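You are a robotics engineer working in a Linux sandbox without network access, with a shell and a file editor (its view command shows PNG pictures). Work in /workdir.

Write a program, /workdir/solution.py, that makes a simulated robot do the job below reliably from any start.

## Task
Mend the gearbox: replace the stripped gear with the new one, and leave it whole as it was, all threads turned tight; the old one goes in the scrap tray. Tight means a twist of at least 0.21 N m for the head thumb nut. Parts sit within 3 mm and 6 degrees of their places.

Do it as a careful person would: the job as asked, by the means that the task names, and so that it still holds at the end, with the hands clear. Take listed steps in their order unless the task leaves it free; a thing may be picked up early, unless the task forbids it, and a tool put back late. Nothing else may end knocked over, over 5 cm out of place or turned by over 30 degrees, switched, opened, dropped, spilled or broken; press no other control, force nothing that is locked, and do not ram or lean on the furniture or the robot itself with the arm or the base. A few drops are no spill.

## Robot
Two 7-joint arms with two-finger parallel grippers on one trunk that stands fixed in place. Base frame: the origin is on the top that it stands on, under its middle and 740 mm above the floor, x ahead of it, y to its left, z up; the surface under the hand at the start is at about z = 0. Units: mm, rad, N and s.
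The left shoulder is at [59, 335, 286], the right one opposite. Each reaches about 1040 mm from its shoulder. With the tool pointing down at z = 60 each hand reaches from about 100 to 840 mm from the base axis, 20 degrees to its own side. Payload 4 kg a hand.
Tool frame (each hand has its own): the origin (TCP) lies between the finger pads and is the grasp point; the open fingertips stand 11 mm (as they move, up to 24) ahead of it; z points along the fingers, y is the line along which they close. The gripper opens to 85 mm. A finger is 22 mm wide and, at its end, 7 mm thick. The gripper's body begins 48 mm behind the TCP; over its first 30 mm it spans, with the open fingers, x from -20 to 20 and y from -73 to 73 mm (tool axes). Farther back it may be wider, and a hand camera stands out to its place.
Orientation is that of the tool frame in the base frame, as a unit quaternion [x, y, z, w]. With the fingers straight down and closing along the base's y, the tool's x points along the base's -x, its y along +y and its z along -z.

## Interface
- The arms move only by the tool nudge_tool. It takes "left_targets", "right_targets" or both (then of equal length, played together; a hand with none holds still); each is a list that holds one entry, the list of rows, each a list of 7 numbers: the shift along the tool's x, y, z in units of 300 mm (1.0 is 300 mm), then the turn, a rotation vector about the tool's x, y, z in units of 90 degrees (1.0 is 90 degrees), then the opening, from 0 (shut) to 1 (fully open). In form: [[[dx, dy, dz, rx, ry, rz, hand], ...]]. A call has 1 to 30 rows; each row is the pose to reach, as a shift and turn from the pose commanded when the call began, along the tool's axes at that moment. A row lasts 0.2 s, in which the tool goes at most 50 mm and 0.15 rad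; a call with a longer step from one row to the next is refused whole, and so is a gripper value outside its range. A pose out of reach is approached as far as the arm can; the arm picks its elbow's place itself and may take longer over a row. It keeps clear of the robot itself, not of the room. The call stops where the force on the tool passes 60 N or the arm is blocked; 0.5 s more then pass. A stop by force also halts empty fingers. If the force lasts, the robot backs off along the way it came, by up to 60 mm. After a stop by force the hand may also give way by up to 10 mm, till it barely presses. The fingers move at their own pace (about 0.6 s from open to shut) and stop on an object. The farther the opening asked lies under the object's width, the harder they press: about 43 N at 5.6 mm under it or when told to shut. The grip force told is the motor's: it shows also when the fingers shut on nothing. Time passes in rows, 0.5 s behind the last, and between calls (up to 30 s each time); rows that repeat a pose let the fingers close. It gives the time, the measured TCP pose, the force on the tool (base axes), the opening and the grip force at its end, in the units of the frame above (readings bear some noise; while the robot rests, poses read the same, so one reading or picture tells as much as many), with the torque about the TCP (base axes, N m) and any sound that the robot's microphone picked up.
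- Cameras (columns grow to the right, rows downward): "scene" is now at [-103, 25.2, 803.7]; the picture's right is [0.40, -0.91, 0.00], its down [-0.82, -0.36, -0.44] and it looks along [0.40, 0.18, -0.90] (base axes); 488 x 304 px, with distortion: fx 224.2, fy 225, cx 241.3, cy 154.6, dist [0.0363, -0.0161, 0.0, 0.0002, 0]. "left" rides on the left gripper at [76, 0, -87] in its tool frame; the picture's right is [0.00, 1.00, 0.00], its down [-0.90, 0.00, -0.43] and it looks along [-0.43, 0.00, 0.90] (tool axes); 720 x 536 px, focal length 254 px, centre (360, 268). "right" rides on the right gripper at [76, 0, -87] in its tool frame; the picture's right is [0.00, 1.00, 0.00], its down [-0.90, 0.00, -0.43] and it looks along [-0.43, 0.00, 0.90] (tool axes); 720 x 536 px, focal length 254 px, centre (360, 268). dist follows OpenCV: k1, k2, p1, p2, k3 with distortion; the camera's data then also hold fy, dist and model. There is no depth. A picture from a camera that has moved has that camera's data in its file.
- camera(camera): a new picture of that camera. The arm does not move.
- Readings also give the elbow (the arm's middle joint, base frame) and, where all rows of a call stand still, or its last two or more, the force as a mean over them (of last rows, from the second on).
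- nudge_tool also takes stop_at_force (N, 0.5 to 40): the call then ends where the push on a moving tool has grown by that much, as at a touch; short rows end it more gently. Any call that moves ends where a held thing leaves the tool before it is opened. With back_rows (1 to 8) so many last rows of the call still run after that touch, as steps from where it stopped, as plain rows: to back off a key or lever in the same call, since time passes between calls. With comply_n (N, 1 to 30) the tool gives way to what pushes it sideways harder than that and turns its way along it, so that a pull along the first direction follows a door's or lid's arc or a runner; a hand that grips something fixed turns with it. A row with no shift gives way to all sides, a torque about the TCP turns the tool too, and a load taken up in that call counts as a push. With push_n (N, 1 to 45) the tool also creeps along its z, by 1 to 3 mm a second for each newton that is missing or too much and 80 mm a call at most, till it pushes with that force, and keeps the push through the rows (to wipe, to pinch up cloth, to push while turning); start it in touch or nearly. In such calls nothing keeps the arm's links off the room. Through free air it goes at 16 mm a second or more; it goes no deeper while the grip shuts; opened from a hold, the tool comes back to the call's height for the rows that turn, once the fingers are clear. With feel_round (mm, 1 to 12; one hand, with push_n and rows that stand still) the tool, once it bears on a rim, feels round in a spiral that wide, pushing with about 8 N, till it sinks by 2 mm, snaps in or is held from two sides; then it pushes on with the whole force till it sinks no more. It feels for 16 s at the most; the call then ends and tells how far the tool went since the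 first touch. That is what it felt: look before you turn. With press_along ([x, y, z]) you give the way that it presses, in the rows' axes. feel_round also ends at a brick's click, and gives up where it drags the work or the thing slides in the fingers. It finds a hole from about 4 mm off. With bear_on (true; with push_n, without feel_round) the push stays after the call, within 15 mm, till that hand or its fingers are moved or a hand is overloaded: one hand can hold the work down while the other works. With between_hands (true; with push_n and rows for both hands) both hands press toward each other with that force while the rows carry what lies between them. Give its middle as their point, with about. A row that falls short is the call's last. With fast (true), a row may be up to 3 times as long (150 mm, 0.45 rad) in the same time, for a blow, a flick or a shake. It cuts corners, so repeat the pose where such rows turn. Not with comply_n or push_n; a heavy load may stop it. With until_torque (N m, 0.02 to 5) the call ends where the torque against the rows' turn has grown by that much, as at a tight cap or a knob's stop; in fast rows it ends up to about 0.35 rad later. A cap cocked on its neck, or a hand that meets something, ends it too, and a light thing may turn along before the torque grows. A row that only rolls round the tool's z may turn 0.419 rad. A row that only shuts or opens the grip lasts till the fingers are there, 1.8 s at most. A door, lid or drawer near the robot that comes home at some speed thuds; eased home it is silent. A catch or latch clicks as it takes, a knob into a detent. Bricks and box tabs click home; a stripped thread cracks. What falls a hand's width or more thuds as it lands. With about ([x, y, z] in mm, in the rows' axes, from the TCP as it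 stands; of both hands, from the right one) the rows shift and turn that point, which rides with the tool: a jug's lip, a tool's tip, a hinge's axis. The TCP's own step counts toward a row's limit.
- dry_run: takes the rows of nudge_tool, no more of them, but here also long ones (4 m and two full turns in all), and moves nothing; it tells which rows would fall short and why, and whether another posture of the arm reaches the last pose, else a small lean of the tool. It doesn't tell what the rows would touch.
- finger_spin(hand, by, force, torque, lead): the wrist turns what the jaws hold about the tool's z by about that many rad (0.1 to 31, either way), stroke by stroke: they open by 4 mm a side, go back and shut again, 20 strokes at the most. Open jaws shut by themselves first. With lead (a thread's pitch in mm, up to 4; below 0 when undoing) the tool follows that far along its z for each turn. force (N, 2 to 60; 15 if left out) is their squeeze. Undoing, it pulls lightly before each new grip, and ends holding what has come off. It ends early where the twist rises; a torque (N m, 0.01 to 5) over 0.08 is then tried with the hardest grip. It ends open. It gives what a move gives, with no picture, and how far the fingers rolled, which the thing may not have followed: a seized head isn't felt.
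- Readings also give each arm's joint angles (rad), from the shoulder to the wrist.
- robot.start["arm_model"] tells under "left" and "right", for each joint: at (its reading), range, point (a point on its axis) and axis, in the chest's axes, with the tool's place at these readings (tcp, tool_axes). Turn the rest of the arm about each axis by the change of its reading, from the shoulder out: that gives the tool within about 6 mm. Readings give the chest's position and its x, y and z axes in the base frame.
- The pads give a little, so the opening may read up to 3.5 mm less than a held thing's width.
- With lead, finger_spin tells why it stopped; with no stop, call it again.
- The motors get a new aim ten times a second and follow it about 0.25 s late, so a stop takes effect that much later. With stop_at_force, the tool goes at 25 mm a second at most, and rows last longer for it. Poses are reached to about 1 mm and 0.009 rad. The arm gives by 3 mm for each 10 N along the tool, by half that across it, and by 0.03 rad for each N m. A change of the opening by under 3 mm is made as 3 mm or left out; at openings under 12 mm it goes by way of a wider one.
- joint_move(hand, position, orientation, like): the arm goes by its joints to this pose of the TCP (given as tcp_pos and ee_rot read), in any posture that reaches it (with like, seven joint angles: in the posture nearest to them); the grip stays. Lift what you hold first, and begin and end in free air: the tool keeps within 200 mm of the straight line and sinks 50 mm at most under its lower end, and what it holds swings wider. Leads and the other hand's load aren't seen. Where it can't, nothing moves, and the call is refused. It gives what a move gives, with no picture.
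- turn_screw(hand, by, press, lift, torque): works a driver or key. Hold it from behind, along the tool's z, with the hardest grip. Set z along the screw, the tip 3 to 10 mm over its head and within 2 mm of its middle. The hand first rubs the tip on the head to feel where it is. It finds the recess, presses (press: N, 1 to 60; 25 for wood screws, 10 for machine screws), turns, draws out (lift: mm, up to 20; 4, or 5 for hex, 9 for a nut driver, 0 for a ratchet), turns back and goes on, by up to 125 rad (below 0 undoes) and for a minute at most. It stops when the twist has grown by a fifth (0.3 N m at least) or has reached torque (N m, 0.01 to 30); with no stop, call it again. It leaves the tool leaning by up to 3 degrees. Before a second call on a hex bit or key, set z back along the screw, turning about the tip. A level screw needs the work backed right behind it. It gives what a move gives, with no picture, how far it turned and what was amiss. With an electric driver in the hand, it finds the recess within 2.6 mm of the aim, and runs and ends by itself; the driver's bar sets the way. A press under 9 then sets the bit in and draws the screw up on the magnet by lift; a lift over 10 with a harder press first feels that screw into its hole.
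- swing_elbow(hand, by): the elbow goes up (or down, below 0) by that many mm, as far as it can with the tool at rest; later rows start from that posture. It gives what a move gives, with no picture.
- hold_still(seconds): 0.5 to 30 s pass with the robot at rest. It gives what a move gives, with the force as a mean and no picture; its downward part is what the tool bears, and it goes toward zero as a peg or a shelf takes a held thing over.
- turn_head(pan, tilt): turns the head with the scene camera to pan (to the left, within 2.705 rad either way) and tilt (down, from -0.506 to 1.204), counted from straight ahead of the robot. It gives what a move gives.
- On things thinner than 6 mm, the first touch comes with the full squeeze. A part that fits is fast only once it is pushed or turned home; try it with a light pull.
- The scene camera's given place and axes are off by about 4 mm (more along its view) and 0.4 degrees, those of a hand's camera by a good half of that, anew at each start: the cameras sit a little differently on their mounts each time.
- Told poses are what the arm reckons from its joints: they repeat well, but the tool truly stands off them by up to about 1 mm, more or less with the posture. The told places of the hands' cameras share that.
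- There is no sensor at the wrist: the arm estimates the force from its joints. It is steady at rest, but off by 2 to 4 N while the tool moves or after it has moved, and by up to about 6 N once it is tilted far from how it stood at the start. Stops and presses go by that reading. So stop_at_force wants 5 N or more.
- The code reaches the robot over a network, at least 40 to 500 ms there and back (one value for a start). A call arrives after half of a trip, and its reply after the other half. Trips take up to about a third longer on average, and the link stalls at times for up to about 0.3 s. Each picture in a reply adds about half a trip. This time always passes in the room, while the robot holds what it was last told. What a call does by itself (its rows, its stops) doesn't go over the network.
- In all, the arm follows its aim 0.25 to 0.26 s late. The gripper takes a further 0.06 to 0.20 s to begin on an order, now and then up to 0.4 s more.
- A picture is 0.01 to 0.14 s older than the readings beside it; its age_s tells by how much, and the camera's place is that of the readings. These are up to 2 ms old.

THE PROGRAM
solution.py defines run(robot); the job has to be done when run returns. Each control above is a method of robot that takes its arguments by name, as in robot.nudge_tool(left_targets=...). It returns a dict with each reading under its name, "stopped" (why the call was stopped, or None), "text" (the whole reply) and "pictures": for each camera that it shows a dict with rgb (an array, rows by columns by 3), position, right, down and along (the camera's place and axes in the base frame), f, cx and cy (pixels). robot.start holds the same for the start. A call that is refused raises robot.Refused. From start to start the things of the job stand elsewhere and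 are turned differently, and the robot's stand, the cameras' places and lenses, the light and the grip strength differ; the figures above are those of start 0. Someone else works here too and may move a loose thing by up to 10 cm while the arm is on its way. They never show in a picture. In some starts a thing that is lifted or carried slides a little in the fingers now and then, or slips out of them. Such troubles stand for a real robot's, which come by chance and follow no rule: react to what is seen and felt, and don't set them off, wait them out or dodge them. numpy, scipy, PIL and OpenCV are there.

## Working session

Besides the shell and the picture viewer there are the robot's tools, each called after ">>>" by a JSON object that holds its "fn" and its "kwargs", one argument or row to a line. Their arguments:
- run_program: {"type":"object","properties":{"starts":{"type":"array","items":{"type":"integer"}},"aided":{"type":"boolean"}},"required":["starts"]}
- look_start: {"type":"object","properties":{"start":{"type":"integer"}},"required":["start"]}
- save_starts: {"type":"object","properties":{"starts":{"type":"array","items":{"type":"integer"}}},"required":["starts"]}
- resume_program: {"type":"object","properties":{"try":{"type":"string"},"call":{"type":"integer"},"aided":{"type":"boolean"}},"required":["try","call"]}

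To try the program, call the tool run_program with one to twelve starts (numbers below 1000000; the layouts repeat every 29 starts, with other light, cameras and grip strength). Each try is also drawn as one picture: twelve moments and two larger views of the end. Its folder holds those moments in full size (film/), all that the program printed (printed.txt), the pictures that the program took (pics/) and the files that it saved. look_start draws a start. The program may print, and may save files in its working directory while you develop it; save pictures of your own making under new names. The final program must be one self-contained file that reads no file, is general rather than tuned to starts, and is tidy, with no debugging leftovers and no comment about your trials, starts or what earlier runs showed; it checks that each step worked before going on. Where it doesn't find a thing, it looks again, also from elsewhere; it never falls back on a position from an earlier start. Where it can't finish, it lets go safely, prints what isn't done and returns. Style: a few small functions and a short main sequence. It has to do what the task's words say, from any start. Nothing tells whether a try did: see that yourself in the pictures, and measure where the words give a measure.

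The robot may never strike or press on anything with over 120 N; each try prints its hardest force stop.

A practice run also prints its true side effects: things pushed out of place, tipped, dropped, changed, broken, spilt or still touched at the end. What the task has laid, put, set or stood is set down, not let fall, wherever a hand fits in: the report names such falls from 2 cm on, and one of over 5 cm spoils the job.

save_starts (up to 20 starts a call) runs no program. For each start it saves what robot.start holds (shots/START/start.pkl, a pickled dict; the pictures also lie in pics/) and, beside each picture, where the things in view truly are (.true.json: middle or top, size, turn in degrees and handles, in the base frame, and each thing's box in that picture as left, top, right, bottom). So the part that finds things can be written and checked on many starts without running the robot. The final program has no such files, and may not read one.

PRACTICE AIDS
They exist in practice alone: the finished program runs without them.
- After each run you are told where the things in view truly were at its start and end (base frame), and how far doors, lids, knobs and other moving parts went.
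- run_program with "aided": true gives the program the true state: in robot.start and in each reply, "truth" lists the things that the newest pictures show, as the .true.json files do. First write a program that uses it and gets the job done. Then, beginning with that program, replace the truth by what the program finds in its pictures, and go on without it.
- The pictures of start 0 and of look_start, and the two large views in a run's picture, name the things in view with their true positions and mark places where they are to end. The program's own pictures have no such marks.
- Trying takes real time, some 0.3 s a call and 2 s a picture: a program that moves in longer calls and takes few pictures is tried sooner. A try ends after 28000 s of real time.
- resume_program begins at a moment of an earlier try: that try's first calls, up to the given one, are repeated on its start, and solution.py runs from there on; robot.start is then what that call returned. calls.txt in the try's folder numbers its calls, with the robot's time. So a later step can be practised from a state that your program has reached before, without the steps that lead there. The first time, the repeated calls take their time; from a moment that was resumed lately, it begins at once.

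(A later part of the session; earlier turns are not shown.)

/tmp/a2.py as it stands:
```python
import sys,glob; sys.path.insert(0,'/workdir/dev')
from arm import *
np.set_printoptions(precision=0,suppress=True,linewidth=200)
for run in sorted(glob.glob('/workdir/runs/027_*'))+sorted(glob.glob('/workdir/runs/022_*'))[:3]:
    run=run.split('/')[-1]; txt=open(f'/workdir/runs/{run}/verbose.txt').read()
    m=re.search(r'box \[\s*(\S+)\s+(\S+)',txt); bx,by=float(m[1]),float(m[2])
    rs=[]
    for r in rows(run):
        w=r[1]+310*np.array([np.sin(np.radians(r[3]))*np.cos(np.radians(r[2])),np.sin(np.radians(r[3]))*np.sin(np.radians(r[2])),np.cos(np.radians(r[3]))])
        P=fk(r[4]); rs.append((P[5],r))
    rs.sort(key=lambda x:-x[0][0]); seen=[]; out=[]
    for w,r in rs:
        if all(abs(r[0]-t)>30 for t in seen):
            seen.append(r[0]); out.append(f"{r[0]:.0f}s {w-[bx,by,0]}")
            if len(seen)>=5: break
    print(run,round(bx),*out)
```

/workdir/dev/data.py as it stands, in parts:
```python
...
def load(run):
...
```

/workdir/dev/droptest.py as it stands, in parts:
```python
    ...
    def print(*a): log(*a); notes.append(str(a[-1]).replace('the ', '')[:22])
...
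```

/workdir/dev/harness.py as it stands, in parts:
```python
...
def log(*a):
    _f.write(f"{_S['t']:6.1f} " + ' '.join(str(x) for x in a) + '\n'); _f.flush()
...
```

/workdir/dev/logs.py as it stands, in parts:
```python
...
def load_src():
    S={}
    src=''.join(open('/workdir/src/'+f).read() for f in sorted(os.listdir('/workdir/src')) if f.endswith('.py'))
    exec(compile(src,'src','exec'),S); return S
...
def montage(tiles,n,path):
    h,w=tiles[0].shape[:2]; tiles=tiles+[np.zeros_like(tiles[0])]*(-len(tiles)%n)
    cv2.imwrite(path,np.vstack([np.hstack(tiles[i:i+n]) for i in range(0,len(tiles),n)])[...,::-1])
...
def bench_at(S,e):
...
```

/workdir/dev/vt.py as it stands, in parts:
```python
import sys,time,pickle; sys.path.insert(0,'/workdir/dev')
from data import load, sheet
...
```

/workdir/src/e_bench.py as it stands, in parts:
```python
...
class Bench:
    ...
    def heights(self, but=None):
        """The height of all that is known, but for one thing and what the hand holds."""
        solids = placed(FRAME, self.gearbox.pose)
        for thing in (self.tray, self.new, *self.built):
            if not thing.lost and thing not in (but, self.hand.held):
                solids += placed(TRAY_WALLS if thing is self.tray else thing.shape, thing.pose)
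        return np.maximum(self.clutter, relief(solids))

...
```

```bash
cd /workdir; sed -i "s#sorted(glob.glob('/workdir/runs/027_\*'))+sorted(glob.glob('/workdir/runs/022_\*'))\[:3\]#sorted(glob.glob('/workdir/runs/026_*'))#" /tmp/a2.py; python3 /tmp/a2.py; python3 dev/arm.py 026_start73 026_start81; awk '$1>=516 && $1<=770' runs/027_start83/verbose.txt | grep -v "settle\|track" | cut -c1-170 | head -60
```

```text
026_start70 266 286s [164. -65. 470.] 348s [ 92. 469. 605.] 9s [ 90. 469. 605.] 318s [ 65.  16. 391.] 114s [  6.  -4. 454.]
026_start71 266 6s [ 91. 469. 605.] 260s [  9.   4. 478.] 119s [  7.  -5. 454.] 49s [ -8. -11. 434.] 190s [-16. -11. 465.]
026_start72 314 416s [180. 285. 367.] 352s [ 153. -152.  472.] 302s [150. 149. 340.] 576s [148. -66. 482.] 649s [ 98. 175. 350.]
026_start73 265 6s [ 93. 469. 605.] 284s [ 93. 499. 605.] 38s [ 20.  -2. 508.] 317s [ 16. 173. 448.] 191s [  9.   4. 478.]
026_start74 266 584s [294.   2. 442.] 401s [240. 108. 389.] 540s [ 159. -105.  490.] 487s [159. 125. 392.] 306s [136. -51. 505.]
026_start75 315 435s [180. -29. 355.] 484s [ 168. -114.  453.] 605s [140. 134. 334.] 650s [129. 239. 366.] 371s [ 115. -115.  470.]
026_start76 265 372s [122. -99. 499.] 322s [118. 124. 405.] 6s [ 94. 469. 605.] 36s [ 31.   3. 503.] 262s [  9.   4. 478.]
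026_start77 316 514s [200. -61. 294.] 357s [ 154. -145.  505.] 647s [143. 200. 367.] 299s [ 138. -109.  528.] 601s [119. 109. 340.]
026_start78 315 279s [266. -19. 443.] 7s [ 41. 469. 605.] 122s [ 28.  18. 491.] 194s [ 28.  18. 491.] 38s [ 17.  27. 507.]
026_start79 265 604s [170. 161. 340.] 471s [ 93. 470. 605.] 527s [ 93. 470. 605.] 414s [ 92. 470. 605.] 363s [ 91. 470. 605.]
026_start80 264 360s [139.  30. 464.] 302s [132. 169. 384.] 8s [ 92. 498. 605.] 402s [ 35. 418. 264.] 260s [ 11.   4. 478.]
026_start81 265 325s [233. -39. 206.] 516s [183. 225. 331.] 462s [180. 175. 349.] 594s [139. 261. 313.] 289s [105. 167. 516.]
026_start73 321.6 tcp [ 121. -129.   80.] h 150 p 50 elbow [449. 220. 404.] wrist [180. 117. 277.] [ 0.3  1.3 -1.2  2.5 -0.5 -0.9  0.5]  ['the left upper arm leant on something, up to 68 N', 'stop
026_start73 30.5 tcp [ 267. -139.  194.] h 0 p 0 elbow [252. 142. 610.] wrist [ 280. -146.  489.] [ 0.8  0.7 -0.6  1.4  0.4  1.2  1.7]  
026_start73 300.6 tcp [ 296. -294.   90.] h 90 p 30 elbow [227.  80. 580.] wrist [ 293. -150.  376.] [ 1.   0.8 -0.2  1.5 -0.3  0.3  0.7]  
026_start81 324.6 tcp [ 216. -267.   90.] h 104 p 69 elbow [381.  68. 361.] wrist [ 498. -179.  206.] [ 0.7  1.4 -0.5  0.8 -0.6  1.5  0.8]  ['the left forearm leant on something, up to 10 N']
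026_start81 594.3 tcp [262.  81.  65.] h 15 p 30 elbow [355. 277. 581.] wrist [404. 121. 313.] [ 0.2  0.8 -0.5  2.  -0.1  0.8  2.3]  
026_start81 515.9 tcp [298.  27.  90.] h 15 p 30 elbow [348. 247. 581.] wrist [449.  85. 331.] [ 0.3  0.8 -0.4  1.8 -0.2  1.   2.3]  
 516.5       . l [228.5   1.3 144. ] h52 p68 w85.1 F [0.7, -2.7, -1.5] q [ 0.7  1.2 -0.4  1.1 -0.1  2.   1.3] ['heard: thud']
 516.5 DROPPED rotor head [-49 101  15] t90
 516.5 LET_GO
 520.7       . l [228.5   1.3 143.9] h52 p68 w85.1 F [0.7, -2.8, -1.5] q [ 0.7  1.2 -0.4  1.1 -0.1  2.   1.3] 
 522.1       . l [229.    0.6 185.7] h53 p68 w85.1 F [1.0, -3.1, -4.7] q [ 0.6  1.2 -0.8  1.1  0.1  2.1  1. ] ['left hand out of reach, approached as far as the arm can: 
 522.1 TAKE rotor head
 522.1 SEARCH rotor head
 527.2       . l [210.   25.7 219.5] h90 p30 w85.1 F [-1.3, 0.4, 0.7] q [-0.8  0.1 -1.6  2.3 -0.7  0.5  1.4] 
 536.1       . l [236.1  91.   89.1] h0 p30 w85.1 F [0.9, -2.3, 0.1] q [ 0.   0.9 -1.   2.   0.3  1.   2. ] 
 539.9       . l [316.   11.7  89.6] h0 p30 w85.1 F [0.6, -1.1, -2.5] q [ 0.2  1.  -0.9  1.6  0.4  1.2  2. ] 
 544.1       . l [235.4 -68.6 115.8] h0 p30 w85.1 F [1.3, -0.9, -0.6] q [ 0.4  1.  -0.9  1.5  0.3  1.2  1.9] 
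 544.1    study #41 0.89 rotor head [216.3  11.5] [217.   26.6  16.4] y177.8 t90 true [216.0, 11.0, 15.0] 178.0 tilt 90 ERR [0.5 0.6 1.3] -0.2 39s
 544.1    grip 3 lean 21
 559.9       . l [236.3 -75.1 117.7] h-0 p30 w32.0 F [1.9, -14.7, -2.1] q [ 0.4  1.  -0.9  1.5  0.3  1.2  1.9] 
 565.1       . l [331.8 -74.3 153.9] h127 p15 w28.5 F [0.4, -0.8, -0.1] q [ 1.2  0.6  0.1  1.7  0.3  0.9 -0.4] 
 568.2       . l [183.9   3.3  69.6] h178 p21 w28.5 F [-0.4, -2.3, 1.7] q [ 1.4  0.7  0.2  1.8 -0.1  1.  -1.1] 
 568.2    see rotor head True [216.7  26.5  16.4] y177.6 t90 true [216.0, 11.0, 15.0] 178.0 tilt 90 ERR [0.1 0.5 1.3] -0.4
 571.2       . l [184.    3.2  69.8] h178 p21 w28.5 F [-0.3, -2.3, 1.8] q [ 1.4  0.7  0.2  1.8 -0.1  1.  -1.1] 
 573.8       . l [183.8   3.2  36. ] h178 p21 w28.5 F [0.5, -1.7, -1.8] q [ 1.4  0.8  0.2  1.8 -0.1  0.9 -1.1] 
 575.0       . l [183.9   3.2  35.9] h178 p21 w17.9 F [0.5, -1.7, -1.8] q [ 1.4  0.8  0.2  1.8 -0.1  0.9 -1.1] 
 575.0 LAY_ASIDE rotor head
 575.0 TAKE rotor head
 582.7       . l [ 125.9 -179.2  182.9] h126 p26 w17.9 F [0.1, -0.1, -1.6] q [ 1.   0.6 -0.2  1.6 -0.4  0.9 -0. ] 
 587.5       . l [ -37.4 -133.6   70.7] h90 p60 w17.9 F [0.7, -1.8, -2.3] q [ 0.9  1.1 -0.5  1.7 -0.6  1.   0.8] ['the right upper arm leant on something, up to 8 N']
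 587.5 LOWER
 590.7       . l [ -37.9 -133.7   31.5] h90 p60 w17.9 F [1.1, -2.6, -1.5] q [ 0.9  1.2 -0.5  1.6 -0.6  0.9  0.9] ['stopped in row 12 (left hand): the force on the tool ch
 590.7    lower -> 1.2
 591.9       . l [ -37.9 -133.6   31.6] h90 p60 w29.4 F [2.8, -2.8, 0.1] q [ 0.9  1.2 -0.5  1.6 -0.6  0.9  0.9] 
 592.8       . l [ -20.  -133.1   42. ] h90 p60 w29.4 F [-1.4, -2.7, -2.5] q [ 0.9  1.2 -0.5  1.6 -0.6  1.   0.9] 
 594.9       . l [ -20.  -133.2   73.5] h90 p60 w29.4 F [2.4, -1.9, -4.3] q [ 0.9  1.1 -0.5  1.6 -0.6  1.   0.8] 
 594.9 SEARCH rotor head
 600.4       . l [209.4  80.2 197.6] h84 p34 w29.4 F [1.5, -2.1, -0.3] q [ 0.3  0.4 -0.4  2.  -0.3  1.2  1.2] 
 604.4       . l [290.2 199.5 330.2] h70 p28 w29.4 F [-0.7, -1.4, 0.0] q [-0.3 -0.  -0.2  1.9 -0.5  1.4  2.1] 
 623.2       . l [147.1 -80.1 139.3] h14 p30 w29.4 F [-0.3, -0.5, -1.4] q [ 0.6  0.7 -0.6  1.8 -0.2  0.9  1.9] 
 626.1       . l [  59.7 -163.9   90.2] h0 p30 w29.4 F [1.3, -1.2, -0.7] q [ 0.9  0.9 -0.6  1.6 -0.1  0.9  1.9] 
 626.1    study #46 0.00 rotor head [ -40.8 -164.7] [ -50.2 -167.1    0. ] y90.1 t0 true [-40.0, -165.0, 15.0] 91.0 tilt 0 ERR [-10.2  -2.1  -0. ] -0.9 21s
 632.9       . l [288.9  19.8 329. ] h90 p28 w29.4 F [1.3, 0.8, 1.7] q [ 0.3 -0.  -0.3  1.9 -0.5  1.   1.2] 
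 634.1       . l [289.1  19.9 329.2] h90 p28 w29.4 F [1.2, 0.9, 1.7] q [ 0.3 -0.  -0.3  1.9 -0.5  1.   1.2] 
 652.5       . l [  59.4 -164.1   91.8] h0 p30 w29.4 F [1.8, -3.0, -2.8] q [ 0.9  0.9 -0.6  1.6 -0.1  0.9  1.9] 
 653.4       . l [  60.4 -163.7   90.2] h0 p30 w29.4 F [0.6, -1.4, -2.0] q [ 0.9  0.9 -0.6  1.6 -0.1  0.9  1.9] 
 653.4    study #48 0.00 rotor head [ -40.2 -163.4] [ -50.2 -167.1    0. ] y90.1 t0 true [-40.0, -165.0, 15.0] 91.0 tilt 0 ERR [-10.2  -2.1  -0. ] -0.9 15s
 659.2       . l [ 290.3 -150.2  330.8] h90 p28 w29.4 F [-0.6, -2.8, 1.3] q [ 0.8  0.3 -0.2  1.6 -0.3  0.9  0.7] 
 677.6       . l [  60.2 -163.7   90.1] h-0 p30 w29.4 F [2.8, -0.6, -0.5] q [ 0.9  0.9 -0.5  1.6 -0.1  0.9  1.9] 
 677.6    study #50 0.00 rotor head [ -40.2 -164.6] [ -50.2 -167.1    0. ] y90.1 t0 true [-40.0, -165.0, 15.0] 91.0 tilt 0 ERR [-10.2  -2.1  -0. ] -0.9 13s
 683.6       . l [254.7 158.3 243.1] h-0 p28 w29.4 F [-0.6, -1.6, -1.1] q [ 0.   0.4 -0.6  1.9 -0.1  1.4  2.6] 
 687.2       . l [250.6 329.5 331.7] h0 p28 w29.4 F [2.0, 0.1, -1.0] q [-0.5  0.1 -0.6  1.8  0.   1.7  3.1] 
 687.2    study #52 0.00 rotor head [-146.4 -302.2] [ -50.2 -167.1    0. ] y90.1 t0 true [-40.0, -165.0, 15.0] 91.0 tilt 0 ERR [-10.2  -2.1  -0. ] -0.9 0s
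 702.5       . l [429.5 198.3 331.3] h30 p28 w29.4 F [1.7, -1.2, -0.8] q [-0.2  0.5 -0.5  1.3 -0.1  1.7  2.3] ['the left wrist leant on something, up to 18 N']
 713.5       . l [251.4  67.4  89.6] h15 p30 w29.4 F [2.4, -2.0, 0.9] q [ 0.2  0.7 -0.6  2.  -0.   0.9  2.2] ['the left wrist leant on something, up to 18 N']
 717.4       . l [349.7  11.   90. ] h15 p30 w29.4 F [0.9, -2.5, -1.6] q [ 0.2  0.9 -0.6  1.6 -0.   1.1  2.2] 
 721.6       . l [292.9 -87.7 166.4] h15 p30 w29.4 F [1.2, -0.7, -2.7] q [ 0.5  0.8 -0.6  1.4 -0.1  1.2  2. ] 
 721.6    study #53 0.37 rotor head [252.9 -15.3] [252.5 -19.9   8.1] y-0.5 t12 true [-40.0, -165.0, 15.0] 91.0 tilt 0 ERR [291.  147.9   7.8] 88.5 46s
 740.5       . l [ 219.7 -279.8  330. ] h90 p28 w29.4 F [-0.5, -0.1, 1.1] q [ 1.1  0.5 -0.2  1.3 -0.1  0.9  0.4] 
 759.1       . l [214.1  -4.5 111.3] h15 p30 w29.4 F [0.9, -2.1, -1.0] q [ 0.3  0.7 -0.7  1.9 -0.1  0.9  2. ] 
 760.3       . l [214.2  -4.   89.6] h15 p30 w29.4 F [1.8, -2.2, -0.8] q [ 0.3  0.8 -0.6  1.9 -0.1  0.8  2.1] 
 764.1       . l [312.2 -60.9 116.1] h15 p30 w29.4 F [1.2, -1.2, -0.2] q [ 0.4  0.9 -0.6  1.5 -0.   1.1  2. ] 
 768.6       . l [ 255.4 -159.5  115.8] h15 p30 w29.4 F [0.6, -1.8, -2.2] q [ 0.6  0.9 -0.6  1.3 -0.1  1.1  1.9] 
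 768.6    study #57 0.35 rotor head [215.7 -87. ] [219.  -75.2  33.4] y97.4 t170 true [-40.0, -165.0, 15.0] 91.0 tilt 0 ERR [256.5  89.2   3.6] 6.4 53s
 768.6 Setback: the rotor head is not to be seen
 768.6 LET_GO
```

```bash
cd /workdir; show(){ awk -v a=$2 -v b=$3 '$1>=a && $1<=b' runs/027_start$1/verbose.txt | grep -v "settle\|track\|TAKE" | sed 's/ F \[.*\] q \[[^]]*\]//' | cut -c1-165; }; show 88 480 596; echo; show 84 560 740; echo; show 86 900 966
```

```text
 481.8       . l [185.  -87.4 219.2] h90 p30 w84.8 
 489.6       . l [ 71.  -22.2  89.9] h0 p30 w84.8 
 492.7       . l [ 151.1 -101.9   89. ] h0 p30 w84.8 
 495.8       . l [  70.7 -181.9   89.6] h0 p30 w84.8 
 495.8    study #34 0.90 rotor head [  51.2 -102.2] [  50.3 -103.1    0. ] y108.2 t0 true [51.0, -103.0, 15.0] -72.0 tilt 0 ERR [-0.7 -0.1  0. ] 0.2 45s
 495.8    grip 0 lean 30
 511.7       . l [  70.8 -181.8   89.6] h0 p30 w42.3 
 514.5       . l [  54.7 -108.2   64.7] h-52 p30 w42.3 
 514.5    see rotor head True [  50.5 -103.2    0. ] y108.4 t0 true [51.0, -103.0, 15.0] -72.0 tilt 0 ERR [-0.5 -0.2  0. ] 0.4
 516.4       . l [  54.7 -108.1   64.6] h-52 p30 w42.3 
 518.6       . l [  54.3 -108.    32.1] h-52 p30 w42.3 
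 519.8       . l [  54.4 -108.2   32.5] h-52 p30 w28.0 
 519.8 LAY_ASIDE rotor head
 525.8       . l [ 178.5 -278.5  227.8] h47 p30 w28.0 ['the right upper arm leant on something, up to 10 N']
 530.0       . l [ 335.3 -283.5   72.1] h90 p30 w28.0 
 530.0 LOWER
 532.9       . l [ 335.7 -282.7   39.3] h90 p30 w27.7 ['stopped in row 12 (left hand): the force on the tool changed by as much as was asked; the commanded pose now 
 532.9    lower -> 6.7
 532.9 Setback: something is under the rotor head
 532.9 LET_GO
 532.9 LAY_ASIDE rotor head
 536.1       . l [ 215.3 -294.9   72.5] h90 p30 w27.7 
 536.1 LOWER
 538.9       . l [ 215.  -295.7   39.3] h90 p30 w27.7 ['stopped in row 11 (left hand): the force on the tool changed by as much as was asked; the commanded pose now 
 538.9    lower -> 6.8
 538.9 LOWER
 540.1       . l [ 215.1 -296.    39.2] h90 p30 w27.7 ['stopped in row 3 (left hand): the force on the tool changed by as much as was asked; the commanded pose now l
 540.1    lower -> 6.7
 541.1       . l [ 214.9 -295.5   39. ] h90 p30 w40.0 
 544.1       . l [ 215.5 -295.5  300. ] h90 p30 w40.0 
 549.5       . l [289.8 200.  329.9] h70 p28 w40.0 
 549.5    grip 0 lean 30
 551.0       . l [289.9 199.8 329.8] h70 p28 w43.1 
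 556.0       . l [ 305.6 -122.7  173.8] h84 p29 w43.1 
 559.6       . l [ 215.5 -296.    68.6] h90 p30 w43.1 
 559.6    see rotor head True [ 215.4 -296.     6.7] y-112.9 t0 true [215.0, -296.0, 15.0] 67.0 tilt 0 ERR [0.4 0.  6.7] 0.1
 561.5       . l [ 215.5 -289.4   68.7] h87 p30 w43.1 
 563.8       . l [ 216.3 -289.4   38.2] h88 p30 w43.1 
 565.0       . l [ 216.4 -289.4   38.7] h88 p30 w28.0 
 565.0 LAY_ASIDE rotor head
 567.0       . l [ 216.  -295.4   72.2] h90 p30 w28.0 
 567.0 LOWER
 569.9       . l [ 216.7 -296.1   38.5] h90 p30 w28.0 ['stopped in row 12 (left hand): the force on the tool changed by as much as was asked; the commanded pose now 
 569.9    lower -> 6.4
 569.9 Setback: something is under the rotor head
 569.9 LET_GO
 569.9 LAY_ASIDE rotor head
 571.9       . l [ 215.6 -294.8   72. ] h90 p30 w28.0 
 571.9 LOWER
 574.8       . l [ 216.  -295.5   38.8] h90 p30 w28.0 ['stopped in row 12 (left hand): the force on the tool changed by as much as was asked; the commanded pose now 
 574.8    lower -> 6.7
 574.8 LOWER
 576.0       . l [ 216.1 -295.    38.8] h90 p30 w28.0 ['stopped in row 3 (left hand): the force on the tool changed by as much as was asked; the commanded pose now l
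 576.0    lower -> 6.7
 577.0       . l [ 216.1 -294.9   38.6] h90 p30 w40.0 
 579.8       . l [ 215.6 -294.9  300.5] h90 p30 w40.0 
 584.7       . l [290.5 199.7 329.9] h70 p28 w40.0 
 584.7    grip 0 lean 30
 586.1       . l [290.  199.7 329.6] h70 p28 w43.1 
 591.2       . l [ 304.3 -121.8  174. ] h84 p29 w43.1 
 594.8       . l [ 215.3 -294.6   69.6] h89 p30 w43.1 
 594.8    see rotor head True [ 158.8 -336.9    6.8] y-111.0 t0 true [157.0, -336.0, 15.0] 69.0 tilt 0 ERR [ 1.8 -0.8  6.8] -0.0
 594.8 Setback: the fingers cannot get at the rotor head
 594.8 LET_GO

 562.5       . l [ 223.8 -162.9  231.1] h88 p30 w85.3 
 563.9       . l [ 194.5 -194.4  220.3] h90 p30 w85.3 
 571.4       . l [125.4 -83.   90.1] h15 p30 w85.3 
 574.6       . l [ 223.5 -139.8  116.3] h15 p30 w85.3 
 577.6       . l [ 166.3 -237.4   90.3] h15 p30 w85.3 
 577.6    study #56 0.86 rotor head [ 127.3 -165.8] [ 113.4 -164.7   16.6] y-95.5 t89 true [129.0, -165.0, 15.0] -96.0 tilt 90 ERR [-0.7 -1.1  1.8] 0.5 36s
 577.6    grip 3 lean 20
 592.0       . l [ 166.3 -237.4   90.3] h15 p30 w27.5 
 595.4       . l [ 136.2 -198.3   70.4] h85 p20 w27.5 
 595.4    see rotor head True [ 113.6 -165.3   16.6] y-95.3 t89 true [129.0, -165.0, 15.0] -96.0 tilt 90 ERR [-0.5 -1.6  1.8] 0.7
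 597.7       . l [ 136.3 -198.3   70.4] h84 p20 w27.5 
 600.1       . l [ 136.6 -198.8   37.3] h84 p20 w27.5 
 601.2       . l [ 136.7 -198.9   37.4] h84 p20 w18.4 
 601.2 LAY_ASIDE rotor head
 606.8       . l [ 268.  -145.6  183. ] h19 p25 w18.4 
 611.0       . l [ 109.  -204.5   71.2] h-29 p60 w18.0 
 611.0 LOWER
 614.1       . l [ 108.9 -204.7   31.7] h-29 p60 w18.0 ['stopped in row 12 (left hand): the force on the tool changed by as much as was asked; the commanded pose now
 614.1    lower -> 0.2
 615.3       . l [ 108.9 -204.8   31.8] h-29 p60 w29.9 
 616.0       . l [ 117.4 -189.    41.3] h-30 p60 w29.9 
 617.8       . l [ 117.6 -189.2   73.6] h-29 p60 w29.9 
 617.8 SEARCH rotor head
 621.6       . l [ 131.5 -231.7  219.3] h0 p30 w29.9 
 629.0       . l [  93.3 -156.6   90.2] h45 p30 w29.9 
 632.3       . l [ 206.1 -156.4  117.4] h45 p30 w29.9 
 635.4       . l [ 206.1 -269.7   90. ] h45 p30 w29.9 
 635.4    study #61 0.95 rotor head [ 135.3 -227. ] [ 134.9 -227.8    0. ] y151.7 t0 true [135.0, -226.0, 15.0] 151.0 tilt 0 ERR [-0.1 -1.8  0. ] 0.7 45s
 635.4    grip 0 lean 30
 649.8       . l [ 206.1 -269.5   90.1] h45 p30 w42.2 
 652.6       . l [ 141.1 -228.8   64.1] h-8 p30 w42.2 
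 652.6    see rotor head True [ 135.2 -227.2    0. ] y151.5 t0 true [135.0, -226.0, 15.0] 151.0 tilt 0 ERR [ 0.2 -1.2  0. ] 0.5
 654.5       . l [ 141.6 -228.7   64.4] h-8 p30 w42.2 
 656.6       . l [ 141.2 -228.2   32.7] h-8 p30 w42.2 
 658.3       . l [ 142.2 -228.1   33.1] h-9 p30 w27.9 
 658.3 LAY_ASIDE rotor head
 662.7       . l [ 116.8 -253.7  230.3] h53 p26 w29.2 ['the right upper arm leant on something, up to 30 N', 'stopped in row 19 (left hand): the arm was blocked; the
 662.7 Setback: stopped in row 19 (left hand): the arm was blocked; the commanded pose is now the measured one
 662.7 LET_GO
 662.7 LAY_ASIDE rotor head
 665.4       . l [ 118.8 -238.8  222.9] h67 p24 w29.6 ['the right upper arm leant on something, up to 29 N', 'stopped in row 10 (left hand): the arm was blocked; the
 665.4 LOWER
 670.4       . l [ 120.7 -242.1  136.5] h69 p24 w27.9 ['the right upper arm leant on something, up to 9 N']
 674.8       . l [ 120.3 -241.6   69.8] h69 p24 w27.9 ['stopped in row 19 (left hand): the force on the tool changed by as much as was asked; the commanded pose now 
 674.8    lower -> 33.3
 675.8       . l [ 120.3 -241.6   69.5] h68 p24 w40.1 
 679.1       . l [ 119.4 -241.2  299.2] h68 p24 w40.1 
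 683.9       . l [290.5 199.8 329.1] h70 p28 w40.1 
 683.9    grip 2 lean 12
 685.0       . l [290.6 199.7 329. ] h70 p28 w27.9 
 690.1       . l [407.7  28.2 177.1] h167 p15 w27.9 
 695.8       . l [ 141.1 -225.9  107.6] h-136 p12 w27.9 
 696.8       . l [ 140.9 -226.1  106.3] h-136 p12 w27.9 
 696.8    see rotor head False [ 114.1 -241.6   36.5] y-136.2 t12 true [81.0, -233.0, 15.0] -138.0 tilt 0 ERR [ 34.5 -11.5  36.2] 1.8
 696.8 SEARCH rotor head
 703.7       . l [367.2  -8.7 183.7] h180 p14 w27.9 
 708.7       . l [298.7 193.6 326.6] h73 p28 w27.9 
 709.9       . l [289.9 200.6 330.6] h70 p28 w27.9 
 727.1       . l [151.1 -89.9 138.3] h38 p29 w27.9 
 729.5       . l [  61.4 -157.4   89.9] h30 p30 w27.9 
 732.6       . l [ 170.5 -186.4   89.6] h30 p30 w27.9 
 736.7       . l [ 141. -296.  227.] h30 p30 w27.9 
 736.7    study #67 0.93 rotor head [  83.5 -236.9] [  81.3 -233.8    0. ] y42.2 t0 true [81.0, -233.0, 15.0] -138.0 tilt 0 ERR [ 0.3 -0.8  0. ] 0.2 54s
 736.7 Setback: the fingers cannot get at the rotor head
 736.7 LET_GO

 901.4       . l [ 227.7 -284.1   65. ] h90 p30 w40.2 
 901.4    see swash plate True [ 227.  -301.3    0. ] y-29.3 t0 true [233.0, -301.0, 9.0] 90.0 tilt 0 ERR [-8.5 -4.7  0. ] 0.7
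 901.4 RESULT swash plate True [ -81 -211    9] t0
 901.4    grip 0 lean 30
 904.2       . l [ 227.7 -284.1   64.9] h90 p30 w34.3 
 909.0       . l [314.3 -83.9 175.4] h90 p30 w34.3 
 909.0    see shaft collar True [314.2 -90.5  68. ] y-89.9 t0 true [315.0, -90.0, 75.0] -90.0 tilt 0 ERR [-0.8 -0.5  0. ] 0.0
 910.4       . l [314.4 -84.  175.4] h90 p30 w34.3 
 915.2       . l [314.5 -83.8  95.5] h90 p30 w34.3 
 916.5       . l [314.5 -83.7  95.4] h90 p30 w22.0 
 921.4       . l [314.7 -83.7 177.7] h90 p30 w22.0 
 925.1       . l [ 236.5 -114.5  190.7] h97 p66 w22.0 
 926.6       . l [ 236.5 -114.6  190.7] h97 p66 w85.0 ['heard: thud']
 926.6 DROPPED shaft collar [-127 -103    7] t0
 926.6 LET_GO
 930.6       . l [ 236.5 -114.6  190.7] h97 p66 w85.0 
 932.3       . l [ 236.4 -114.4  300.2] h97 p65 w85.0 
 936.6       . l [290.1 199.9 330. ] h70 p28 w85.0 
 936.6 SEARCH shaft collar
 942.0       . l [ 211.7 -112.9  218.9] h90 p30 w85.0 
 947.0       . l [ 144.4 -123.2   89.5] h45 p30 w85.0 
 950.5       . l [ 257.5 -122.8  104.7] h45 p30 w85.0 
 954.0       . l [ 256.6 -236.7   90.1] h45 p30 w85.0 
 954.0    study #63 0.96 shaft collar [ 186.4 -194.2] [ 186.7 -193.6    0. ] y-0.3 t0 true [187.0, -193.0, 7.0] -165.0 tilt 0 ERR [-0.3 -0.6  0. ] 0.0 17s
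 954.0    grip 0 lean 30
 957.8       . l [ 256.8 -236.6   90.1] h45 p30 w34.3 
 960.5       . l [ 189.9 -186.5   65.4] h75 p30 w34.3 
 960.5    see shaft collar True [ 186.8 -193.1    0. ] y-0.3 t0 true [187.0, -193.0, 7.0] -165.0 tilt 0 ERR [-0.2 -0.1  0. ] 0.0
 962.0       . l [ 188.7 -186.6   65. ] h75 p30 w34.3 
 964.9       . l [ 189.6 -187.4   35.7] h75 p30 w34.3 ['stopped in row 10 (left hand): the force on the tool changed by as much as was asked; the commanded pose now 
 964.9 Setback: the fingers met something on the way to the shaft collar
 964.9 LET_GO
 966.0       . l [ 189.2 -186.2   35.8] h75 p30 w46.5 
```

```bash
cd /workdir; cat > /tmp/m1.py <<'EOF'
import sys; sys.path.insert(0,'/workdir/dev')
from logs import *
S=load_src(); globals().update({k:v for k,v in S.items() if k not in globals()})
tiles=[]; seen=set()
for f in sorted(glob.glob(f'/workdir/runs/{sys.argv[1]}/log.pkl')):
    L,cl=pickle.load(open(f,'rb')); key=tuple((L[-1]['state']['gearbox'][0][:2,3]/50).round())
    if key in seen: continue
    seen.add(key)
    e=max((e for e in L if not e['held']),key=lambda e:sum(p is not None and p[2,3]<10 for p,_ in e['state'].values())); e['clutter']=cl
    b,T=bench_at(S,e); h=b.heights()
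    im=cv2.applyColorMap(np.clip(h*2.5+(h>0)*40,0,255).astype(np.uint8),cv2.COLORMAP_TURBO)[...,::-1].copy()
    for y in (330,-330): cv2.circle(im,(int(160/2),int((y+600)/2)),30,(255,255,255),1)
    im=np.ascontiguousarray(np.rot90(im[::-1],1)[:, :]); im=np.ascontiguousarray(im)
    cv2.putText(im,f.split('/')[-2],(5,15),0,0.5,(255,255,255),1); tiles.append(im)
    print(f.split('/')[-2],[(n[:5],p[:2,3].round().tolist()) for n,(p,_) in e['state'].items()])
montage(tiles,2,'/workdir/m.png')
EOF
python3 /tmp/m1.py '022_*'
```

```text
022_start29 [('gearb', [315.0, -90.0]), ('scrap', [265.0, 283.0]), ('new g', [138.0, -9.0]), ('strip', [262.0, 285.0]), ('beari', [122.0, -180.0]), ('shaft', [266.0, -312.0]), ('swash', [338.0, -276.0]), ('rotor', [205.0, -204.0]), ('thumb', [266.0, -239.0])]
022_start30 [('gearb', [265.0, -141.0]), ('scrap', [221.0, 270.0]), ('new g', [117.0, 76.0]), ('strip', [221.0, 269.0]), ('beari', [95.0, -146.0]), ('shaft', [214.0, -350.0]), ('swash', [143.0, -219.0]), ('rotor', [299.0, -303.0]), ('thumb', [215.0, -291.0])]
022_start34 [('gearb', [266.0, -90.0]), ('scrap', [241.0, 278.0]), ('new g', [158.0, 120.0]), ('strip', [240.0, 279.0]), ('beari', [108.0, -131.0]), ('shaft', [205.0, -301.0]), ('swash', [144.0, -217.0]), ('rotor', [300.0, -253.0]), ('thumb', [215.0, -240.0])]
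022_start35 [('gearb', [315.0, -140.0]), ('scrap', [289.0, 286.0]), ('new g', [173.0, 36.0]), ('strip', [287.0, 284.0]), ('beari', [133.0, -170.0]), ('shaft', [265.0, -361.0]), ('swash', [338.0, -314.0]), ('rotor', [205.0, -254.0]), ('thumb', [265.0, -290.0])]
```

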